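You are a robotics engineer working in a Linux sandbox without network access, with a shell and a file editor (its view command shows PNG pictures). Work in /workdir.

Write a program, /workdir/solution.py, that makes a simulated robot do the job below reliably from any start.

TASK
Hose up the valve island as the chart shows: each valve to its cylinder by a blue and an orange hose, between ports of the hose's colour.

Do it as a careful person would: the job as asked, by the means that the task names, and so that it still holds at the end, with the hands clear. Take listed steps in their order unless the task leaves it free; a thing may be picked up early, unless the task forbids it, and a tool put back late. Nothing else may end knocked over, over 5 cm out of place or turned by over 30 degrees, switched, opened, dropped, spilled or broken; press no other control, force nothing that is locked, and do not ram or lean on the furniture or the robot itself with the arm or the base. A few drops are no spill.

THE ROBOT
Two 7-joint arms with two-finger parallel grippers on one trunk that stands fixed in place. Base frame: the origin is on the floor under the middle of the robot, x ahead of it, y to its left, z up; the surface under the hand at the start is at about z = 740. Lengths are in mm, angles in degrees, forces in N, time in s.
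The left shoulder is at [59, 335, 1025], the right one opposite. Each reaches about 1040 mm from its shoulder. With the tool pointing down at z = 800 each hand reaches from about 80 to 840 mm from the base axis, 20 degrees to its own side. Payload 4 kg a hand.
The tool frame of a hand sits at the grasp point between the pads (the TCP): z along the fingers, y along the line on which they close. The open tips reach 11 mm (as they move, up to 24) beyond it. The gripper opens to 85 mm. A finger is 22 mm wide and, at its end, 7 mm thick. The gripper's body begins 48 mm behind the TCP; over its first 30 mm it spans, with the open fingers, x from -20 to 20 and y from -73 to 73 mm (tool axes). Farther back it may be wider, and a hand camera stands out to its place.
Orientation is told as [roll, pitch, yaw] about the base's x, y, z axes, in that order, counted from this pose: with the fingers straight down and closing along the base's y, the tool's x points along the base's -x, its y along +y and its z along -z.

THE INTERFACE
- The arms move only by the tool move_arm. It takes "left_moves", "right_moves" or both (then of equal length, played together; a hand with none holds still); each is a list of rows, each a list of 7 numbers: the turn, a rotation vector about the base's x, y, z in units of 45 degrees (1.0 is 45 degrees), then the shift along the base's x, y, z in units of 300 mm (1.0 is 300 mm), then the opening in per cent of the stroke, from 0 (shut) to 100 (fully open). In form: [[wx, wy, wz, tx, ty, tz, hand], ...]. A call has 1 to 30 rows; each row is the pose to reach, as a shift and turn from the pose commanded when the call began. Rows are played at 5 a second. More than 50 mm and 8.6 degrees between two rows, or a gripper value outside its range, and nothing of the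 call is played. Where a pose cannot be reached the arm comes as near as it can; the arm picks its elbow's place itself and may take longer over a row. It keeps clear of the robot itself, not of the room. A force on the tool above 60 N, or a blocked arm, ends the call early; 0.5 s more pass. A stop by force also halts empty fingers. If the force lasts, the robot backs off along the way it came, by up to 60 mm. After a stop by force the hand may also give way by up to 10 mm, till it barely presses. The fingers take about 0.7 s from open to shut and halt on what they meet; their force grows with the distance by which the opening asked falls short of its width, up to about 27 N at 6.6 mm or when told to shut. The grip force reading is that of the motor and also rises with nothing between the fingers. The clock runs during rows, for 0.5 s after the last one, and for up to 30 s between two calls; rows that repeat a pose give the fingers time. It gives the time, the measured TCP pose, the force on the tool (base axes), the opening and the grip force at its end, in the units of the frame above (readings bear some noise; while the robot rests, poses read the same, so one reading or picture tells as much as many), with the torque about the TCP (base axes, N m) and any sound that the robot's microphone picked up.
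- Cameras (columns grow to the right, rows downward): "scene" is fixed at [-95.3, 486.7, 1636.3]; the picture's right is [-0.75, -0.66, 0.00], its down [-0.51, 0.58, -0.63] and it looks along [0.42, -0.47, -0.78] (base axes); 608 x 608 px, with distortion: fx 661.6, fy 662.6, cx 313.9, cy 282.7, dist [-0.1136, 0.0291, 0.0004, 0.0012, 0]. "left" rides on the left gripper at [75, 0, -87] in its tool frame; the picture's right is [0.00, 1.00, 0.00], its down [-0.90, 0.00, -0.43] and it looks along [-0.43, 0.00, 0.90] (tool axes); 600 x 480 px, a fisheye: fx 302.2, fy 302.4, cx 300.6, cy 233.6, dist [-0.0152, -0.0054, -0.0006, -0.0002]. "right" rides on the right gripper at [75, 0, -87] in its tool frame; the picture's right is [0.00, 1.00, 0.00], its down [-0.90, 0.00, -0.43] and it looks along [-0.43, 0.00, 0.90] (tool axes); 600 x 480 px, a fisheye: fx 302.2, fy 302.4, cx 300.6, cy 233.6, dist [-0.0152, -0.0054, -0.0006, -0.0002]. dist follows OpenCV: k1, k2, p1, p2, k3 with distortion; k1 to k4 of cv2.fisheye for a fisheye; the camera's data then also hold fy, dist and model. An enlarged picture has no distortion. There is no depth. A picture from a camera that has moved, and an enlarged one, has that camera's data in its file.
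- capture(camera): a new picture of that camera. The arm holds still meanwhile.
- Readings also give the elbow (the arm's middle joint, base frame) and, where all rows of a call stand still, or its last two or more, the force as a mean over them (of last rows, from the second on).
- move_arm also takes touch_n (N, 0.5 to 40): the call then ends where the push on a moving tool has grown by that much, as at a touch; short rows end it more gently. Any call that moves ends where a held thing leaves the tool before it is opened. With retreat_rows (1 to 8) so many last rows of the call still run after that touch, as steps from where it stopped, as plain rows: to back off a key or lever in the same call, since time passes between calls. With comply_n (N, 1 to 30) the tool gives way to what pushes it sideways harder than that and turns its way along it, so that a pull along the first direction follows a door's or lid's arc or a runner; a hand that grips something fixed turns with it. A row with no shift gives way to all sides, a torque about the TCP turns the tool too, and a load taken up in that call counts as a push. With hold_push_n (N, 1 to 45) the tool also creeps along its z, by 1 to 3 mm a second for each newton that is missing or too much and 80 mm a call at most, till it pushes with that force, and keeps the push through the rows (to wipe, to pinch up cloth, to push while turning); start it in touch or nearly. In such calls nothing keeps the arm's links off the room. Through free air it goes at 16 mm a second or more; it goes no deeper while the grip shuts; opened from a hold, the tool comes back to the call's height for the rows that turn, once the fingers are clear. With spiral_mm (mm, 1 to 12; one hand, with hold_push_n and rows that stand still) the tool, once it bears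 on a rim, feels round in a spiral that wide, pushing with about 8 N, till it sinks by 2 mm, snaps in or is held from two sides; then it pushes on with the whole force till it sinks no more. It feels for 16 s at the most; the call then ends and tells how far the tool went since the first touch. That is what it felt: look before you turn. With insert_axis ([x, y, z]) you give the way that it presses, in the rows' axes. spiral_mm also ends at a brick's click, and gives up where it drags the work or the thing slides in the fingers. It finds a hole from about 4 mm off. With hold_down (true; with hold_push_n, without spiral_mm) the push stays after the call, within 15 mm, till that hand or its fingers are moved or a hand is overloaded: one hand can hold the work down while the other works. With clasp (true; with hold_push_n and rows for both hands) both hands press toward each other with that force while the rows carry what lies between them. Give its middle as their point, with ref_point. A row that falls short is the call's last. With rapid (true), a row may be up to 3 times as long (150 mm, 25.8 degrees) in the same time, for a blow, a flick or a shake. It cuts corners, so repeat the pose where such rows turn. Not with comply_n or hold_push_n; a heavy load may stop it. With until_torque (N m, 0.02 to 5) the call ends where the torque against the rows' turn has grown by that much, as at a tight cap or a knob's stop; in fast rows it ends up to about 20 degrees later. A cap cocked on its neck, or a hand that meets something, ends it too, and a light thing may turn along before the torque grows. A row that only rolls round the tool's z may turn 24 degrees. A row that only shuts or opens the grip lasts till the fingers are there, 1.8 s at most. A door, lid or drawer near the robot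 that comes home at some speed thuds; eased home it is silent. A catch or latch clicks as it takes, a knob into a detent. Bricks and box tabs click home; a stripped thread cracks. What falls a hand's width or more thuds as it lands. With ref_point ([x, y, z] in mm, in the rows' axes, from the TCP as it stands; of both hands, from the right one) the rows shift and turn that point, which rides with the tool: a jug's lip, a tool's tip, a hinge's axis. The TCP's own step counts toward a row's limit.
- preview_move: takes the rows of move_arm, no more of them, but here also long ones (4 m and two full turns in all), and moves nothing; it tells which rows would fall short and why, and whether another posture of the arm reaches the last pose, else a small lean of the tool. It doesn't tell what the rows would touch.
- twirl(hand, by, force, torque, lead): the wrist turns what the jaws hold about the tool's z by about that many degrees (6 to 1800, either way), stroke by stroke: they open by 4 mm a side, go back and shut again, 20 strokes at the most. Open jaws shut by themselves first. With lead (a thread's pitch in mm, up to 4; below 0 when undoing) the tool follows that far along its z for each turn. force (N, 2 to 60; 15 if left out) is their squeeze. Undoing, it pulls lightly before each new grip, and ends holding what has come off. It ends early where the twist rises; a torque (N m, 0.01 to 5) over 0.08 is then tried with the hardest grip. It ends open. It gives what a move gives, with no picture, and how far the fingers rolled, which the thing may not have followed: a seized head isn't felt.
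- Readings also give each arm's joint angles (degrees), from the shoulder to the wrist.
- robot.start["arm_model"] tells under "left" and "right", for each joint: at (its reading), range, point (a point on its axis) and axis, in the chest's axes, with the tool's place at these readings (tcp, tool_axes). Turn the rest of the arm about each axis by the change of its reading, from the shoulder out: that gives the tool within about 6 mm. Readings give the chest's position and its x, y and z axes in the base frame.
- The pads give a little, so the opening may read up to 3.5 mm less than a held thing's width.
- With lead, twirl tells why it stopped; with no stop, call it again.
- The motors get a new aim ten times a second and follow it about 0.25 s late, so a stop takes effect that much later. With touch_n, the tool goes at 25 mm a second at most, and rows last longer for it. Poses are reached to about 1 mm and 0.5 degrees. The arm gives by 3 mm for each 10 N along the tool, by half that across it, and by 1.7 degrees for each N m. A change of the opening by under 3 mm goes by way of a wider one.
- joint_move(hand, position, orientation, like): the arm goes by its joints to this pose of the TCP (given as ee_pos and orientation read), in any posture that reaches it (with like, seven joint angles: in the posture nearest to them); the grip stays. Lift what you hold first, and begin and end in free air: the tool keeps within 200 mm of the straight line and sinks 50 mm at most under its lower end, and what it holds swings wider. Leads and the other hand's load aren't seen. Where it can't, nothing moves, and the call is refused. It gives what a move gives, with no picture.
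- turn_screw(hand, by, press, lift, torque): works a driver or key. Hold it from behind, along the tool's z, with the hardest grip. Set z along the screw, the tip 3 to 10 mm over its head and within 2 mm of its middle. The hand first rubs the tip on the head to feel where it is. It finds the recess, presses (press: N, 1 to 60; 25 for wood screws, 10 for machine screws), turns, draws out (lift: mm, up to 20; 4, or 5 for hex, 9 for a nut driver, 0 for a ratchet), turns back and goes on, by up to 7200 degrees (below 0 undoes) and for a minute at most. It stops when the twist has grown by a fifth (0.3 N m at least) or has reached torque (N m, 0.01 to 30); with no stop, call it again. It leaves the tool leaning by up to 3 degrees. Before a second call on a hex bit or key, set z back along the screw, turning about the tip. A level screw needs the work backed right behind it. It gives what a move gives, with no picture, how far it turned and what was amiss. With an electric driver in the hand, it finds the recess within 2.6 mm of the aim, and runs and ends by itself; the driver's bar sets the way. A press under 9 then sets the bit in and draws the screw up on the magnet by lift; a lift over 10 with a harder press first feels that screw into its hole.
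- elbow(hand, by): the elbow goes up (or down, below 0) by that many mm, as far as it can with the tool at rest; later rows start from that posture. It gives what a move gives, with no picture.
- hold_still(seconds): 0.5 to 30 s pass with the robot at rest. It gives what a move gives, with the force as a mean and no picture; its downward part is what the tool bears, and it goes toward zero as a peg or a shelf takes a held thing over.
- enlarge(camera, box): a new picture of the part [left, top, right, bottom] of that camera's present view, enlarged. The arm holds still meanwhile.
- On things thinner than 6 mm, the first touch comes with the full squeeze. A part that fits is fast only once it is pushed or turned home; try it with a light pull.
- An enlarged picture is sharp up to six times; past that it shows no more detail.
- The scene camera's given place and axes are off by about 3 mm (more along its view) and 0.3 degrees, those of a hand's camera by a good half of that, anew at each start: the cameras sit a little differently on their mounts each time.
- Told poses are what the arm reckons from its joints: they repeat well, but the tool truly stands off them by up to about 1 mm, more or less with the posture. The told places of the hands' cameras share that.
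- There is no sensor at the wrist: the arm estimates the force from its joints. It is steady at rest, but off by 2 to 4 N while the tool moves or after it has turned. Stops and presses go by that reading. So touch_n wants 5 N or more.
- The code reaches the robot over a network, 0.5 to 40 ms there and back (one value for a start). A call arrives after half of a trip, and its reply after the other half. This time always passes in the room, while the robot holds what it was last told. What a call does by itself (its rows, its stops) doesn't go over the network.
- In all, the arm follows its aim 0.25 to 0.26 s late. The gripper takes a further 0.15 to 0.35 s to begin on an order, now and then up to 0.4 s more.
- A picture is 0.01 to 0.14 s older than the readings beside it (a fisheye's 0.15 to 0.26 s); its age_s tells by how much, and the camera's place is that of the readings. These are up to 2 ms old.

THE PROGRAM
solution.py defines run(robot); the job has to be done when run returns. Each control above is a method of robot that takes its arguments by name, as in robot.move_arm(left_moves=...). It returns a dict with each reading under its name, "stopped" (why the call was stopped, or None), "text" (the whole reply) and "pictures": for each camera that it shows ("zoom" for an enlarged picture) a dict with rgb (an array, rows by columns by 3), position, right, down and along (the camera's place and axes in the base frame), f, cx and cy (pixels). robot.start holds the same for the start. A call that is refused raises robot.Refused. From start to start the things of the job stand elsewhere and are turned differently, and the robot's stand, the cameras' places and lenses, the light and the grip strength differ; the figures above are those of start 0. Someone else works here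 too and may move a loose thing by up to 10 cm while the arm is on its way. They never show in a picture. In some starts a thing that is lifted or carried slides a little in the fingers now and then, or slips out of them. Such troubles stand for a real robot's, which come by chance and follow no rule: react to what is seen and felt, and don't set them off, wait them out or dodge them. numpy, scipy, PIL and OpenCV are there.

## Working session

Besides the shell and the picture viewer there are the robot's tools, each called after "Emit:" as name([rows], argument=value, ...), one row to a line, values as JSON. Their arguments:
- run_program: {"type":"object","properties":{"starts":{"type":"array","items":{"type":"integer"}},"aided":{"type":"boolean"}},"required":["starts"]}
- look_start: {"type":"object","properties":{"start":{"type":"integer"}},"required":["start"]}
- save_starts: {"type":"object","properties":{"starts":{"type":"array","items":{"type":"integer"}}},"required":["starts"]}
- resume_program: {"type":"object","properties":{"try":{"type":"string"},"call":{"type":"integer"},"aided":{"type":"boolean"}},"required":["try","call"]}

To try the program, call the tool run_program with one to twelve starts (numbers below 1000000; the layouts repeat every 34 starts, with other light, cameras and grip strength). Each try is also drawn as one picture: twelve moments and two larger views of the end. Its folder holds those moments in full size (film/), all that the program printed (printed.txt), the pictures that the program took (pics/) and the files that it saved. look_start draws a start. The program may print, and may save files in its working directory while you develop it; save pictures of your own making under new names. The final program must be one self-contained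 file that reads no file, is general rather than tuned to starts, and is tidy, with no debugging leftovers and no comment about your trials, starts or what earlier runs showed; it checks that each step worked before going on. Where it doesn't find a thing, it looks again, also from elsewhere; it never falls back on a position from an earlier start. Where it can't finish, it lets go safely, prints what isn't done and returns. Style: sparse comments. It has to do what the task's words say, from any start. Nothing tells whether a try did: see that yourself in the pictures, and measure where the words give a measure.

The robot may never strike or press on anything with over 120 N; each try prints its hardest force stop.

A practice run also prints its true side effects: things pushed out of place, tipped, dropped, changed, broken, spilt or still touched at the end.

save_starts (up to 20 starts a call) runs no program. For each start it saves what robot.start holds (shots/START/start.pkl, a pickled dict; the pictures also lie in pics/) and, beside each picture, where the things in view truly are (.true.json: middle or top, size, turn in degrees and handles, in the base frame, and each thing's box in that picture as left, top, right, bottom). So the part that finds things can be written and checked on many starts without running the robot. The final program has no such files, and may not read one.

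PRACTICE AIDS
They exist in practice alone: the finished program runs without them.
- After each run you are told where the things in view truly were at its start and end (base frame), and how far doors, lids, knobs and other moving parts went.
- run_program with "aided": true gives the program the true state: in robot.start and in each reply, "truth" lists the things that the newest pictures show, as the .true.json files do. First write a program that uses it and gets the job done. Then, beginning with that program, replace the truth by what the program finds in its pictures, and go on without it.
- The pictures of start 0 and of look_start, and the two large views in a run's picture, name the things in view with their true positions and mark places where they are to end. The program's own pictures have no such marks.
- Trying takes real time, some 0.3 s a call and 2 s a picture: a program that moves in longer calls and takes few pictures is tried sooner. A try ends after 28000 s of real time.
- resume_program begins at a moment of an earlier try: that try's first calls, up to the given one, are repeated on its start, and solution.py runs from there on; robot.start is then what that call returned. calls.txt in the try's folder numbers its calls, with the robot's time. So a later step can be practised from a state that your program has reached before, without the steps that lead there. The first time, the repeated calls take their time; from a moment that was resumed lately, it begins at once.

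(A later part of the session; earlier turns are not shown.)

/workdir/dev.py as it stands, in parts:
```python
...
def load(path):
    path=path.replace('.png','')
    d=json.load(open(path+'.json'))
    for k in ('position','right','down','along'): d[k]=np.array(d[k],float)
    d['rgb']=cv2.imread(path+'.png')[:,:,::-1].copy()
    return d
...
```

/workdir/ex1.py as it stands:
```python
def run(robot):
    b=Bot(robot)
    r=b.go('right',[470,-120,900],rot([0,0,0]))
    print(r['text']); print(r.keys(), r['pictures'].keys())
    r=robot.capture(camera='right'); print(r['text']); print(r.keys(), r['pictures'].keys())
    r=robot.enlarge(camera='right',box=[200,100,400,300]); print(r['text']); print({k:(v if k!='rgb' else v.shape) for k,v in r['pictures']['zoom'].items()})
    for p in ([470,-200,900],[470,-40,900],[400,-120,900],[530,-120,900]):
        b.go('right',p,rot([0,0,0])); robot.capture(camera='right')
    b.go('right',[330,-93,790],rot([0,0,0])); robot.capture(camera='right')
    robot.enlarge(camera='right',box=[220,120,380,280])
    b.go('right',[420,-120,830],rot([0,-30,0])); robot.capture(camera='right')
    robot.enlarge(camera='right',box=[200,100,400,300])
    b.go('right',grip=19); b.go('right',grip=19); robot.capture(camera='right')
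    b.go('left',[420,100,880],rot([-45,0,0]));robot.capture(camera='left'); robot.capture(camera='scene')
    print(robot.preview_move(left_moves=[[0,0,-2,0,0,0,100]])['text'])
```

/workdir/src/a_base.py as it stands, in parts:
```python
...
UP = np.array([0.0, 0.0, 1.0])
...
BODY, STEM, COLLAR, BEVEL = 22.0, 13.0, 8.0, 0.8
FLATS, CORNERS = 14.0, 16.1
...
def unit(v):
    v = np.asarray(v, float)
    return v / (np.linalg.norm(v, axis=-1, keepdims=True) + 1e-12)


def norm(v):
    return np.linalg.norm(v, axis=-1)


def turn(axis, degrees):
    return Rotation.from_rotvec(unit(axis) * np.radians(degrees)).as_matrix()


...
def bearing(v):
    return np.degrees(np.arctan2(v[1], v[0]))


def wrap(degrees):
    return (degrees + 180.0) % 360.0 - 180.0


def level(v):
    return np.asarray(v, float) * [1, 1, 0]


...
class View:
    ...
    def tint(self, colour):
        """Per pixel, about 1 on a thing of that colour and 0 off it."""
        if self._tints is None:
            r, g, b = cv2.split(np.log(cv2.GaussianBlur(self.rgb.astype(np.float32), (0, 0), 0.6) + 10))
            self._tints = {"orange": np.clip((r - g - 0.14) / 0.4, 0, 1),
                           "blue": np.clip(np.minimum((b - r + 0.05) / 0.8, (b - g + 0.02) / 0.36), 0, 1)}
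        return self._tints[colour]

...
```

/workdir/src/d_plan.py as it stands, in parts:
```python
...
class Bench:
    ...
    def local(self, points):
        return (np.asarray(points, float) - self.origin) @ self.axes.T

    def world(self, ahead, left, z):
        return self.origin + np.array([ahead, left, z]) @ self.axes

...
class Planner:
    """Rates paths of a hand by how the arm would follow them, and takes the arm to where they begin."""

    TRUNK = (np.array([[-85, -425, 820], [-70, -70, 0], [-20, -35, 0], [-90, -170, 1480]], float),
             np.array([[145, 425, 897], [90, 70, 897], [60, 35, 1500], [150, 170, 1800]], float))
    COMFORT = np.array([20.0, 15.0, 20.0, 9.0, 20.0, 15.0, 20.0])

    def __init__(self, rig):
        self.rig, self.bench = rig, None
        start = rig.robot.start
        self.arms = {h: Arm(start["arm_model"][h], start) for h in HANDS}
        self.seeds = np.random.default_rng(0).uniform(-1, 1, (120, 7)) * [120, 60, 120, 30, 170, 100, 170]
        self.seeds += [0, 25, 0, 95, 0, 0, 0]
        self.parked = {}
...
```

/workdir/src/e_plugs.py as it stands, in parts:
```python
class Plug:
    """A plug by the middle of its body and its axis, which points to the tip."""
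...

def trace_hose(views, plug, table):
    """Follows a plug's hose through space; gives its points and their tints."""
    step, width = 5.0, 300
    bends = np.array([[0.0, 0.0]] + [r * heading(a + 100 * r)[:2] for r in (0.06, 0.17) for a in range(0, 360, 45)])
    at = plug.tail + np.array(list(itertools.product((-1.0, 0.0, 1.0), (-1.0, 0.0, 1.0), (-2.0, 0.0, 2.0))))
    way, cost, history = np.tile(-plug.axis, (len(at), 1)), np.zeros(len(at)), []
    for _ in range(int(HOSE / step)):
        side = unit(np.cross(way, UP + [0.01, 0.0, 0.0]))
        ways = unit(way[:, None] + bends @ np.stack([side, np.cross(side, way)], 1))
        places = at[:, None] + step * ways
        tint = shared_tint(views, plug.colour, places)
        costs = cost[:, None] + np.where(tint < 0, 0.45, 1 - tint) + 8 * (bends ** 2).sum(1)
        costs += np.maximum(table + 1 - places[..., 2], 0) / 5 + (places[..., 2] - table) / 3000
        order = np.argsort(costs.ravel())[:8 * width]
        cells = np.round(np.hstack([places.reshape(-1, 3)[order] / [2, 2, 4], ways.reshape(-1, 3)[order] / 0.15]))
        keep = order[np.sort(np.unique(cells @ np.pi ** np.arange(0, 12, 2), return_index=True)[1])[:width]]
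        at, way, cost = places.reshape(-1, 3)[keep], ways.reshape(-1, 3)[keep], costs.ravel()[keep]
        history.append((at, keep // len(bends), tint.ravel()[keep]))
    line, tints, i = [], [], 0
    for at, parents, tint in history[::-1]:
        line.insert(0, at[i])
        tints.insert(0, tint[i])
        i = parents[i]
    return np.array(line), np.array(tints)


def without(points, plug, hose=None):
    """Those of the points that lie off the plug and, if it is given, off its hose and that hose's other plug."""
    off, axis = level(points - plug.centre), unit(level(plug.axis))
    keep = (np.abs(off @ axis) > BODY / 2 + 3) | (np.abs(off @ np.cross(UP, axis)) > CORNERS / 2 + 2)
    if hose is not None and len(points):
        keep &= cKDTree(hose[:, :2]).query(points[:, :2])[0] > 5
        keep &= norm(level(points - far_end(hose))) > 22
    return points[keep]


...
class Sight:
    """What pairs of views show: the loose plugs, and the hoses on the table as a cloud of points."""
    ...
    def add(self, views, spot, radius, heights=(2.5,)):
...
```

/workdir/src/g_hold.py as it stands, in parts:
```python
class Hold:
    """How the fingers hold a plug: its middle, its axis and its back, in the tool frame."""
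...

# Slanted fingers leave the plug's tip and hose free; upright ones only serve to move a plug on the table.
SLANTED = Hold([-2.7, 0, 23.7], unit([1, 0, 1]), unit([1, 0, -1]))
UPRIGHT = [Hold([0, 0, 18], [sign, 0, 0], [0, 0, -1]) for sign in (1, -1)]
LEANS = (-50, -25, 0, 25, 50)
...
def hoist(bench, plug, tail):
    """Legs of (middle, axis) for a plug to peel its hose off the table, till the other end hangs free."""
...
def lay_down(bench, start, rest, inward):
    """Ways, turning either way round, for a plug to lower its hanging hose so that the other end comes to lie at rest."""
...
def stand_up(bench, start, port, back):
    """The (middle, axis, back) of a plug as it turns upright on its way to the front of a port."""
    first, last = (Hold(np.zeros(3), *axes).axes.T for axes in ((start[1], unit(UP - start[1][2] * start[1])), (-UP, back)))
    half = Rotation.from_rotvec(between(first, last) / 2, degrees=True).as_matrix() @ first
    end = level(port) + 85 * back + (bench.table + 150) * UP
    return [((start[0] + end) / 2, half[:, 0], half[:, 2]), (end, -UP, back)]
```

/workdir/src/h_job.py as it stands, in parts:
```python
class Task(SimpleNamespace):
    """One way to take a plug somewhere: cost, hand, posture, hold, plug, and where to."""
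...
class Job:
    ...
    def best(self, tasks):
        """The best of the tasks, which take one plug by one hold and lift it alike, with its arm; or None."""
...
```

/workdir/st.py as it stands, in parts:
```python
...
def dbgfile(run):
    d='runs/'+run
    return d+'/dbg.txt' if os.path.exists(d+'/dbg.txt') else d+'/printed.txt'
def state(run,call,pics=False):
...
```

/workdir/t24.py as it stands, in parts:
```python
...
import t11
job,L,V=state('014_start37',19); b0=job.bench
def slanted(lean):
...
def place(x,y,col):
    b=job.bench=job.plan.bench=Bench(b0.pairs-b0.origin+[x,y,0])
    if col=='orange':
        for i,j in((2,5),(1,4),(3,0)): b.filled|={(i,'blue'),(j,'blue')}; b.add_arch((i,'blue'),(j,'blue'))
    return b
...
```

```bash
cd /workdir; grep -n -B2 -A6 preview ex1.py; grep -i preview runs/003_start0/calls.txt; cat runs/003_start0/printed.txt | cut -c1-500 | head -60; ls shots/0 shots/0/*
```

```text
13-    b.go('right',grip=19); b.go('right',grip=19); robot.capture(camera='right')
14-    b.go('left',[420,100,880],rot([-45,0,0]));robot.capture(camera='left'); robot.capture(camera='scene')
15:    print(robot.preview_move(left_moves=[[0,0,-2,0,0,0,100]])['text'])
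24 15.7 s preview_move
right go [ 470. -120.  900.] err [-0.5  0.6 -0.1] 0.1 None [2.3, 35.1, -38.6, 95.3, 24.8, 58.6, 130.9] 85.1 [0.4, -0.2, 1.3]
time_s: 1.6
left_ee_pos: [512.8, 180.0, 1018.1]
left_orientation: [0.0, 0.0, 0.1]
left_wrist_force: [-0.6, -0.3, 0.3]
left_ft_torque: [-0.02, -0.15, -0.11]
left_width: 85.1
left_grip_force: 0.0
left_joint angles: [-7.0, 30.0, -41.7, 79.5, 19.9, 77.9, 144.9]
left_elbow: [264.0, 362.1, 1390.9]
right_ee_pos: [469.5, -119.4, 899.9]
right_orientation: [0.0, 0.1, 0.0]
right_wrist_force: [0.4, -0.2, 1.3]
right_ft_torque: [0.0, 0.11, -0.16]
right_width: 85.1
right_grip_force: 0.0
right_joint angles: [2.3, 35.1, -38.6, 95.3, 24.8, 58.6, 130.9]
right_elbow: [299.1, -327.1, 1371.0]
right joints allow a turn about the tool's z of: [360.0, -80.0]
chest position: [0.2, 0.1, 1024.9]
chest axes: [[1.0, 0.0, -0.0001], [0.0, 1.0, 0.0], [0.0001, 0.0, 1.0]]
dict_keys(['stopped', 'text', 'time_s', 'left_ee_pos', 'left_orientation', 'left_wrist_force', 'left_ft_torque', 'left_width', 'left_grip_force', 'left_joint angles', 'left_elbow', 'right_ee_pos', 'right_orientation', 'right_wrist_force', 'right_ft_torque', 'right_width', 'right_grip_force', 'right_joint angles', 'right_elbow', "right joints allow a turn about the tool's z of", 'chest position', 'chest axes', 'pictures']) dict_keys([])
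taken
dict_keys(['stopped', 'text', 'taken', 'pictures']) dict_keys(['right'])
2.67 times; it has an f, cx and cy of its own
{'position': array([ 392.8, -121. ,  988. ]), 'right': array([-0.001,  1.   , -0.001]), 'down': array([0.9037, 0.0013, 0.4283]), 'along': array([ 4.283e-01, -5.000e-04, -9.037e-01]), 'f': 807.6, 'cx': 301.8, 'cy': 406.2, 'age_s': 0.238, 'rgb': (600, 600, 3)}
right go [ 470. -200.  900.] err [ 0.4 -0.5 -0.2] 0.2 None [-9.9, 31.8, -40.1, 101.5, 24.2, 55.4, 140.1] 85.1 [1.4, 0.6, 0.6]
right go [470. -40. 900.] err [ 0.4 -0.1  0.1] 0.1 None [12.9, 39.7, -37.9, 86.6, 26.2, 62.9, 123.4] 85.1 [0.3, -0.8, 0.9]
right go [ 400. -120.  900.] err [-0.5 -0.4  0.8] 0.2 None [2.1, 28.4, -41.5, 107.3, 23.5, 53.0, 125.3] 85.1 [0.6, 0.4, 2.0]
right go [ 530. -120.  900.] err [ 1.2 -0.3 -0.5] 0.4 None [2.7, 41.3, -37.2, 83.4, 26.1, 64.5, 135.5] 85.1 [-0.4, -0.2, 1.0]
right go [330. -93. 790.] err [-1.8  0.4 -0.2] 0.2 None [19.7, 35.9, -30.0, 121.8, 35.3, 30.8, 103.9] 85.1 [-0.4, 1.2, 0.0]
right go [ 420. -120.  830.] err [ 0.6 -0.6  0.1] 0.3 None [58.8, 28.2, 17.9, 134.4, 104.5, 12.5, 32.9] 85.1 [0.3, -1.0, -0.3]
right go [ 420.6 -120.6  830.1] err [ 0.1  0.7 -0.1] 0.3 None [58.3, 28.2, 17.0, 134.5, 106.0, 13.1, 31.3] 15.6 [-0.8, -0.1, 0.8]
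right go [ 420.7 -119.9  830. ] err [0. 0. 0.] 0.0 None [58.3, 28.2, 17.0, 134.5, 106.0, 13.1, 31.3] 15.6 [-0.5, 0.0, 0.8]
left go [420. 100. 880.] err [0.1 0.2 0.1] 0.3 None [-40.9, 55.7, -68.0, 120.5, 14.9, 22.0, 157.6] 85.1 [3.6, 2.5, -0.3]
left hand would fall short: row 1 (row 1: joint 6, 7 at its end (1 is at the shoulder); short by 1.0 mm and 15.0 degrees; another posture of the arm reaches the last pose)
shots/0/start.pkl

shots/0:
pics
start.pkl

shots/0/pics:
000_left.json
000_left.png
000_left.true.json
000_right.json
000_right.png
000_right.true.json
000_scene.json
000_scene.png
000_scene.true.json
```

```bash
cd /workdir; cp -r src src_v2; python3 - <<'EOF'
import re
p='src/g_hold.py'; s=open(p).read()
s=s.replace('''# Slanted fingers leave the plug's tip and hose free; upright ones only serve to move a plug on the table.
SLANTED = Hold([-2.7, 0, 23.7], unit([1, 0, 1]), unit([1, 0, -1]))
''','''def slanted_hold(degrees):
    """The fingers lean over the hose, with one corner just off the table and the other just short of the plug's face."""
    axis, back = turn([0, 1, 0], -degrees) @ [1, 0, 0], turn([0, 1, 0], -degrees) @ -UP
    return Hold(axis * (CORNER @ axis - BODY / 2 + 1.5) + back * (CORNER * [-1, 1, 1] @ back + FLATS / 2 - 0.9), axis, back)


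# Slanted fingers leave the plug's tip and hose free; upright ones only serve to move a plug on the table.
CORNER = np.array([11.0, 0.0, 24.0])
SLANTED = [slanted_hold(30), slanted_hold(43)]
''')
open(p,'w').write(s)
p='src/d_plan.py'; s=open(p).read()
s=s.replace("COMFORT = np.array([20.0, 15.0, 20.0, 9.0, 20.0, 15.0, 20.0])","COMFORT = np.array([55.0, 15.0, 35.0, 12.0, 25.0, 15.0, 25.0])")
open(p,'w').write(s)
EOF
cat > t25.py <<'EOF'
from t24 import *
S=list(t11.SLANTED); print([h.centre for h in S])
def plan_first(self, hold, plug, tail, goals):
        bench, tasks = self.bench, []
        lift = hoist(bench, plug, tail)
        for (cost, port, rest, s), lean in itertools.product(goals, LEANS):
            back, inward = turn(UP, lean) @ -bench.ahead, unit(level(bench.port(port) - rest))
            twist = -s*wrap(bearing(back) - bearing(inward))
            if not 0<twist<160: continue
            for way in lay_down(bench, lift[-1][-1], rest, inward):
                way = way + [stand_up(bench, way[-1][-1], bench.port(port), back)]
                tasks.append(Task(cost=cost + (twist / 100) ** 2 + (lean / 60) ** 2, hold=hold, plug=plug, axis=plug.axis,
                                  lift=lift, way=way, port=port, back=back, rest=rest))
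        return self.best(tasks)
t0=time.time()
for x,y in eval(sys.argv[1]):
    for col in('blue','orange'):
      for link in((2,5),(1,4),(3,0)):
        b=place(x,y,col); goals=[]
        for A,B in(link,link[::-1]):
            s=np.sign(b.local(b.port((B,col)))[1]-b.local(b.port((A,col)))[1])
            for a in((25,42) if col=='blue' else (38,54)): goals.append((0,(A,col),level(b.port((A,col)))+266*turn(UP,-s*a)@-b.ahead,s))
        out=[]
        for hold in S:
          o=''
          for v in(-110,-220):
            for u,d in(((430,1),(60,-1)) if col=='blue' else ((-100,1),(-470,-1))):
              pl=Plug(col,b.world(v,u,747),d*b.left)
              t=plan_first(job,hold,pl,pl.centre-365*pl.axis,goals); o+='    -   ' if t is None else ' %s%d%5.1f'%(t.hand[0],t.port[0],min(t.cost,99))
          out.append(o)
        print(x,y,col[0],link,'|'.join(out),flush=True)
print(time.time()-t0)
EOF
export OMP_NUM_THREADS=1 OPENBLAS_NUM_THREADS=1; (python3 t25.py "[(470,0),(470,-200),(570,-100)]"  > tmp/f1.txt &  python3 t25.py "[(670,0),(670,-200),(620,-100)]" > tmp/f2.txt; wait); cat tmp/f1.txt tmp/f2.txt
```

```text
[array([ 0.32,  0.  , 23.49]), array([-2.02,  0.  , 24.03])]
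470 0 b (2, 5)  r2  3.9 l5  9.8 r2  4.6    -   | r2  2.3 l5  5.9 r2  2.8    -   
470 0 b (1, 4)  r1  3.9 l4  5.7 r1  5.8    -   | r1  2.8 l4  5.5 r1  3.1    -   
470 0 b (3, 0)  r0  5.7 l3  3.9 r0  5.2    -   | r0  7.3 l3  5.5 r0  4.1    -   
470 0 o (2, 5)  r2  3.4 r5  9.1    -       -   | r2  2.3 l5  4.4    -    l5  4.0
470 0 o (1, 4)  r1  3.4 r1 10.8    -       -   | r1  3.6 l4  3.5    -    l4  1.8
470 0 o (3, 0)  r0  6.5 r0 11.5    -       -   | r0  5.8 l3  1.5    -    l3  1.5
470 -200 b (2, 5)  r2  2.3    -    r2  2.3    -   | r2  2.4    -    r2  2.5    -   
470 -200 b (1, 4)  r1  2.3    -    r1  2.4    -   | r1  2.4    -    r1  2.5    -   
470 -200 b (3, 0)  r0  2.3 l3 10.4 r0  2.5 l3  9.8| r0  2.9 l3  6.4 r0  3.2 l3 10.6
470 -200 o (2, 5)  r2  8.6 r5  4.2    -    r5  6.9|    -    r5  3.0    -       -   
470 -200 o (1, 4)  r1  8.6 r4  5.3    -    r4  7.3|    -    r4  8.9    -       -   
470 -200 o (3, 0)  r0 18.8 r0  7.6    -    r0  9.6|    -    r0  9.4    -       -   
570 -100 b (2, 5)  r2  2.3 l2 12.4 r2  2.3 l2 14.0| r2  2.3 l5  9.5 r2  2.4 l5  9.8
570 -100 b (1, 4)  r1  2.3 l4  2.1 r1  2.3 l4  5.1| r1  2.3 l4  3.5 r1  2.4 l4  7.8
570 -100 b (3, 0)  r0  2.2 l3  2.2 r0  2.3 l3  2.4| r0  2.4 l3  2.1 r0  3.7 l3  7.4
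570 -100 o (2, 5)  r2  2.8 r5  2.6 r2  2.4 r5  4.5| r2  4.2 r5  4.4 r2  3.5 r5  9.1
570 -100 o (1, 4)  r1  2.8 r4  3.5 r1  2.5 r4  3.6| r1  4.2 r4  4.6 r1  3.9 r4  9.2
570 -100 o (3, 0)  r0  2.8 r3  3.7 r0  3.3 r3  5.9| r0  4.9 r3  5.2 r0  3.8 r3 11.1
74.2040662765503
[array([ 0.32,  0.  , 23.49]), array([-2.02,  0.  , 24.03])]
670 0 b (2, 5)     -    l2  2.0 l2  5.7 l2  2.2|    -    l5  2.6 r2  2.3 l5  2.7
670 0 b (1, 4)     -    l4  2.1 l1  5.8 l4  2.2|    -    l4  2.2 r1  2.3 l4  2.2
670 0 b (3, 0)     -    l3  1.7 l0  5.3 l3  1.7|    -    l3  1.7 r0  2.7 l3  1.7
670 0 o (2, 5)  r2  2.0 r5  6.4 r2  2.1 r5  2.8| r2  2.1 r2 11.1 r2  2.1 l5  2.7
670 0 o (1, 4)  r1  2.0 r4  6.7 r1  2.1 r1  4.3| r1  2.1 r1 11.1 r1  2.1 l4  2.3
670 0 o (3, 0)  r0  2.4 r3  6.7 r0  2.5 r3  4.2| r0  2.5 r0 11.1 r0  2.5 l3  2.3
670 -200 b (2, 5)  r2  2.3    -    r2  2.2    -   | r2  2.3    -    r2  2.3    -   
670 -200 b (1, 4)  r1  2.3    -    r1  2.2    -   | r1  2.3    -    r1  2.3    -   
670 -200 b (3, 0)  r0  2.3 l3  2.7 r0  2.2 l3  2.7| r0  2.3 l3  2.7 r0  2.3 l3  2.7
670 -200 o (2, 5)     -    r2  2.2    -    r5  2.2|    -    r5  2.3    -    r5  2.6
670 -200 o (1, 4)     -    r1  2.2    -    r4  2.3|    -    r4  2.3    -    r4  2.6
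670 -200 o (3, 0)     -    r3  2.1    -    r0  2.2|    -    r3  2.3    -    r3  2.8
620 -100 b (2, 5)  r2  2.3    -    r2  2.2    -   | r2  2.3    -    r2  2.3    -   
620 -100 b (1, 4)  r1  2.3 l4  2.2 r1  2.2 l4  2.3| r1  2.3 l4  2.3 r1  2.3 l4  2.3
620 -100 b (3, 0)  r0  2.3 l3  2.1 r0  2.2 l3  2.2| r0  2.2 l3  2.0 r0  2.3 l3  2.1
620 -100 o (2, 5)  r2  4.0 r5  2.6 r2  2.6 r5  2.4| r2  6.5 r5  3.8 r2  3.8 r5  6.7
620 -100 o (1, 4)  r1  4.0 r4  2.5 r1  2.6 r1  2.6| r1  6.5 r4  3.8 r1  3.8 r4  6.7
620 -100 o (3, 0)  r0  4.0 r0  2.5 r0  2.6 r3  3.0| r0  7.2 r3  4.2 r0  4.3 r3  6.3
87.12981367111206
```

```bash
cd /workdir; cat > t26.py <<'EOF'
# free-end traces on recorded views
from st import *
import t11
src=open('src/e_plugs.py').read()
f=src[src.index('def trace_hose'):src.index('def without')]
variants={'old':f,'b33':f.replace('(0.06, 0.17)','(0.06, 0.17, 0.33)').replace('8 * (bends ** 2).sum(1)','np.minimum(8 * norm(bends) ** 2, 1.4 * norm(bends))')}
variants['w']=variants['b33'].replace('5.0, 300','5.0, 600')
F={}
for k,v in variants.items():
    g=dict(vars(t11)); exec(v,g); F[k]=g['trace_hose']
for s in sys.argv[1:]:
    run='014_start'+s; seen={}
    for l in open(dbgfile(run)):
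        m=re.search(r'\[(\d+) .*cand \[(.*?)\] \[(.*?)\] \w+ \S+ (\S+) .*off (\S+)',l)
        if m and float(m[5])<70: seen.setdefault(int(m[1]),(np.array(m[2].split(),float),np.array(m[3].split(),float),float(m[4])))
    job,L,V=state(run,19); b=job.bench; last=-99
    for call,(c,ax,miss) in seen.items():
        if call-last<6: last=call; continue
        last=call
        lead=None
        for l in open(dbgfile(run)):
            m=re.match(r'\[(\d+) .*LEAD (\w+) \((\d), .(\w+).\)',l)
            if m and int(m[1])<call: lead=(int(m[3]),m[4])
        views=[V[i] for i in sorted(V) if i<=call][-2:]
        S=Sight(b).add(views,b.world(*c),60); P=[p for p in S.plugs if norm(p.centre-b.world(*c))<10]
        if not P: print(s,call,'noplug'); continue
        top=b.port(lead)+30*UP; o=[]
        for k,fn in F.items():
            t=time.time(); h,tint=fn(views,P[0],b.table); o.append('%s %4.0f %.2f z%3.0f %.1fs'%(k,norm(h[-12:]-top).min(),tint.mean(),h[:,2].max()-740,time.time()-t))
        print(s,call,c[:2],ax[:2],' | '.join(o),flush=True)
EOF
export OMP_NUM_THREADS=1 OPENBLAS_NUM_THREADS=1; (python3 t26.py 41 42 43 44 37  > tmp/f1.txt 2>&1 &  python3 t26.py 35 36 39 40 > tmp/f2.txt 2>&1; wait); cat tmp/f1.txt tmp/f2.txt; python3 -c "
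import json
L=json.load(open('runs/014_start41/log.json')); print(L[99][2].keys(), L[99][2].get('heard'))
import collections,glob
print(collections.Counter(str(r[2].get('heard')) for f in glob.glob('runs/014*/log.json') for r in json.load(open(f)) if isinstance(r[2],dict)))"
```

```text
41 82 [-126.9  194.4] [-0.9  0.5] old    9 1.00 z 98 0.2s | b33    9 1.00 z 93 0.3s | w   10 1.00 z 98 0.6s
41 128 [-120.4  198. ] [0.6 0.8] old   50 0.71 z142 0.2s | b33   48 0.72 z144 0.4s | w   51 0.73 z143 0.6s
41 148 [-156.6  177.7] [0.1 1. ] old   64 0.66 z165 0.2s | b33   61 0.66 z164 0.3s | w   67 1.00 z180 0.6s
41 193 [-155.3  175.8] [0.3 0.9] old   87 0.19 z  7 0.2s | b33   11 1.00 z 96 0.3s | w   22 0.94 z124 0.5s
42 69 [-129.2 -430. ] [-0.8 -0.5] old   11 0.98 z107 0.2s | b33   12 1.00 z106 0.3s | w   13 1.00 z106 0.7s
42 206 [-219.  -132.1] [-0.9 -0.3] old   72 0.95 z 67 0.2s | b33   85 0.98 z 62 0.2s | w   72 0.97 z 71 0.4s
42 307 [-183.5  114.9] [-0.5 -0.9] old  162 -0.08 z 18 0.2s | b33   10 1.00 z102 0.2s | w    9 1.00 z 97 0.4s
42 328 [-176.4  112.5] [-0.3 -1. ] old  225 -0.23 z153 0.2s | b33  225 0.81 z298 0.3s | w    7 0.99 z 95 0.5s
43 174 [-160.5   73.4] [-0.7 -0.7] old  345 0.56 z 83 0.2s | b33  238 0.92 z302 0.2s | w  238 0.92 z302 0.4s
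44 209 [-110.3  169.8] [-0.9  0.5] old   12 0.99 z103 0.2s | b33    8 1.00 z102 0.2s | w   11 1.00 z100 0.4s
44 235 [-124.7  169.9] [-0.1  1. ] old  320 0.08 z  9 0.2s | b33   52 1.00 z168 0.2s | w   41 1.00 z160 0.4s
37 67 [-217.6  -43.4] [-1.   0.1] old   60 0.84 z 38 0.2s | b33   91 1.00 z113 0.2s | w   95 0.99 z117 0.4s
37 130 [-197.   -13.3] [-1.   0.2] old    9 0.97 z 95 0.2s | b33    9 1.00 z 93 0.2s | w   14 1.00 z102 0.5s
37 195 [-175.2   22.4] [-0.9 -0.4] old   14 1.00 z105 0.2s | b33   13 1.00 z 99 0.2s | w   15 1.00 z 99 0.4s
37 265 [-143.6 -204. ] [-0.8 -0.6] old   12 1.00 z107 0.2s | b33   14 1.00 z105 0.2s | w   14 1.00 z111 0.4s
37 285 [-205.9  142.2] [-0.6  0.8] old   61 0.48 z 55 0.2s | b33   84 0.92 z 58 0.2s | w   85 0.86 z 54 0.4s
37 350 [-140.5 -165.9] [-0.8 -0.6] old   12 1.00 z114 0.2s | b33    9 1.00 z118 0.2s | w   11 1.00 z114 0.4s
37 370 [-176.7 -161.9] [-0.9 -0.5] old   77 1.00 z184 0.2s | b33   75 1.00 z179 0.2s | w   80 1.00 z186 0.5s
37 435 [-208.3   21.2] [-0.9 -0.4] old   38 1.00 z125 0.2s | b33   33 1.00 z125 0.2s | w   17 1.00 z 91 0.4s
35 209 [-108.1 -416.9] [-0.9 -0.3] old   46 0.88 z130 0.2s | b33   46 0.88 z130 0.3s | w   49 1.00 z147 0.5s
35 229 [-141.  -429.1] [-0.9 -0.4] old   49 0.67 z140 0.2s | b33   50 0.69 z139 0.3s | w   50 0.70 z139 0.5s
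35 273 [-150.  -432.3] [-0.1 -1. ] old   75 0.64 z172 0.2s | b33   62 0.63 z150 0.3s | w   82 1.00 z194 0.5s
35 293 [-203.3 -128. ] [-1.   0.3] old   82 0.57 z186 0.5s | b33   82 0.57 z186 0.4s | w  101 1.00 z215 0.6s
35 357 [-141.5  127.9] [-0.1 -1. ] old  396 0.42 z 11 0.2s | b33  397 0.42 z  5 0.2s | w  396 0.42 z 11 0.4s
35 548 [-213.1   74.4] [-0.8  0.6] old   45 0.97 z131 0.2s | b33   23 0.95 z103 0.2s | w   44 1.00 z138 0.5s
35 741 [-149.5 -181.1] [-0.9  0.3] old   21 0.98 z 99 0.2s | b33   21 1.00 z101 0.3s | w   25 1.00 z102 0.5s
35 761 [-178.6 -197.7] [-1.  -0.1] old   54 1.00 z143 0.2s | b33   58 1.00 z142 0.2s | w   60 1.00 z151 0.4s
35 786 [-177.6 -198. ] [-1.   0.1] old   36 0.97 z124 0.2s | b33   22 1.00 z 96 0.2s | w   22 1.00 z 95 0.4s
35 806 [-215.9 -155.3] [-0.9 -0.4] old   53 1.00 z139 0.2s | b33   46 1.00 z134 0.2s | w   47 1.00 z141 0.4s
35 840 [-208.4 -155.2] [-1.   0.2] old   45 0.82 z141 0.2s | b33   53 1.00 z158 0.2s | w   57 1.00 z159 0.4s
35 856 [-188.4 -163.3] [-0.9  0.4] old   34 0.88 z122 0.2s | b33   42 0.88 z129 0.2s | w   48 1.00 z144 0.4s
35 881 [-146.4 -113.4] [-0.4  0.9] old  407 0.87 z  8 0.2s | b33  408 0.88 z  6 0.2s | w  407 0.87 z  8 0.4s
35 901 [-177.6 -199.2] [-1.  -0.1] old   55 1.00 z150 0.2s | b33   53 1.00 z153 0.2s | w   59 1.00 z155 0.4s
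36 112 [-156.2 -381.6] [-1.  -0.3] old    7 0.97 z103 0.3s | b33   11 0.99 z109 0.4s | w    9 1.00 z 98 0.6s
36 157 [-180.6 -393.7] [ 0.1 -1. ] old   69 0.80 z160 0.2s | b33   68 1.00 z181 0.3s | w   67 1.00 z180 0.6s
36 182 [-179.1 -394.3] [ 0.1 -1. ] old   15 0.91 z 90 0.2s | b33    9 1.00 z108 0.3s | w   10 1.00 z109 0.5s
36 202 [-157.9 -441. ] [ 0.1 -1. ] old   45 0.67 z126 0.2s | b33   48 0.67 z136 0.2s | w   48 0.67 z136 0.4s
36 227 [-155.4 -441.5] [ 0. -1.] old   14 0.93 z 97 0.2s | b33    9 1.00 z104 0.2s | w    9 1.00 z107 0.4s
36 247 [-183.3 -404.8] [-0.1 -1. ] old   60 0.79 z165 0.2s | b33   26 0.76 z 98 0.3s | w   26 0.76 z 98 0.4s
36 272 [-181.3 -406.1] [-0.1 -1. ] old   28 0.89 z109 0.2s | b33   10 1.00 z104 0.2s | w   10 0.99 z110 0.5s
36 292 [-185.3 -391.8] [ 0. -1.] old   25 0.79 z100 0.2s | b33   13 1.00 z 89 0.3s | w   14 1.00 z 89 0.5s
39 67 [-200.4  108.3] [-1. -0.] old   52 1.00 z138 0.5s | b33   15 1.00 z 96 0.4s | w   52 1.00 z135 1.0s
39 132 [-168.6   26.3] [-0.9  0.5] old   12 1.00 z114 0.5s | b33   22 1.00 z129 0.5s | w   26 1.00 z107 0.5s
39 268 [-161.5  102.7] [-0.8 -0.6] old   25 0.97 z111 0.2s | b33   38 0.99 z125 0.2s | w   12 1.00 z106 0.4s
39 337 [-163.1  -16.3] [-0.8  0.6] old   11 1.00 z103 0.2s | b33   17 1.00 z 94 0.3s | w   16 1.00 z 95 0.5s
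39 402 [-195.5   44. ] [-0.9  0.5] old   18 0.98 z 94 0.2s | b33   18 0.98 z 94 0.2s | w   18 0.98 z 92 0.5s
40 113 [-174.7 -364.2] [-1.  -0.2] old   13 0.97 z 98 0.2s | b33   11 1.00 z106 0.2s | w   11 1.00 z105 0.5s
40 177 [-166.4  -75.6] [-1.  0.] old   16 1.00 z103 0.2s | b33   70 0.97 z159 0.2s | w   17 1.00 z101 0.5s
40 197 [-201.9  -73.4] [-1.  -0.1] old   66 0.99 z167 0.2s | b33   67 0.98 z163 0.3s | w   69 0.99 z169 0.5s
40 235 [-199.6  -71.1] [-1.  0.] old   69 0.97 z160 0.2s | b33   64 1.00 z157 0.3s | w   60 1.00 z154 0.4s
40 255 [-213.   -47.5] [-1. -0.] old   60 1.00 z158 0.2s | b33   59 0.99 z150 0.2s | w   53 1.00 z156 0.4s
40 294 [-206.6  -45.8] [-1.   0.1] old   59 0.97 z151 0.2s | b33   59 0.97 z151 0.2s | w   70 0.99 z161 0.4s
40 318 [-211.6  117.2] [-0.8  0.5] old   47 1.00 z152 0.2s | b33   38 1.00 z141 0.3s | w   48 1.00 z 58 0.5s
40 363 [-206.5  112.8] [-0.7  0.7] old   82 0.93 z 33 0.2s | b33   80 0.90 z 29 0.3s | w   72 0.93 z 37 0.4s
40 383 [-201.8  -70. ] [-1.   0.2] old   51 0.97 z147 0.2s | b33   47 0.98 z142 0.2s | w   51 0.97 z146 0.4s
dict_keys(['stopped', 'text', 'time_s', 'left_ee_pos', 'left_orientation', 'left_wrist_force', 'left_mean force', 'left_ft_torque', 'left_width', 'left_grip_force', 'left_joint angles', 'left_elbow', 'right_ee_pos', 'right_orientation', 'right_wrist_force', 'right_mean force', 'right_ft_torque', 'right_width', 'right_grip_force', 'right_joint angles', 'right_elbow', "right joints allow a turn about the tool's z of", 'the right tool went since the first touch', 'chest position', 'chest axes', 'heard', 'stopped in row 5 (right hand)', 'pictures']) snap
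Counter({'None': 6139, 'snap': 110, 'pop': 46, 'thud': 4})
```

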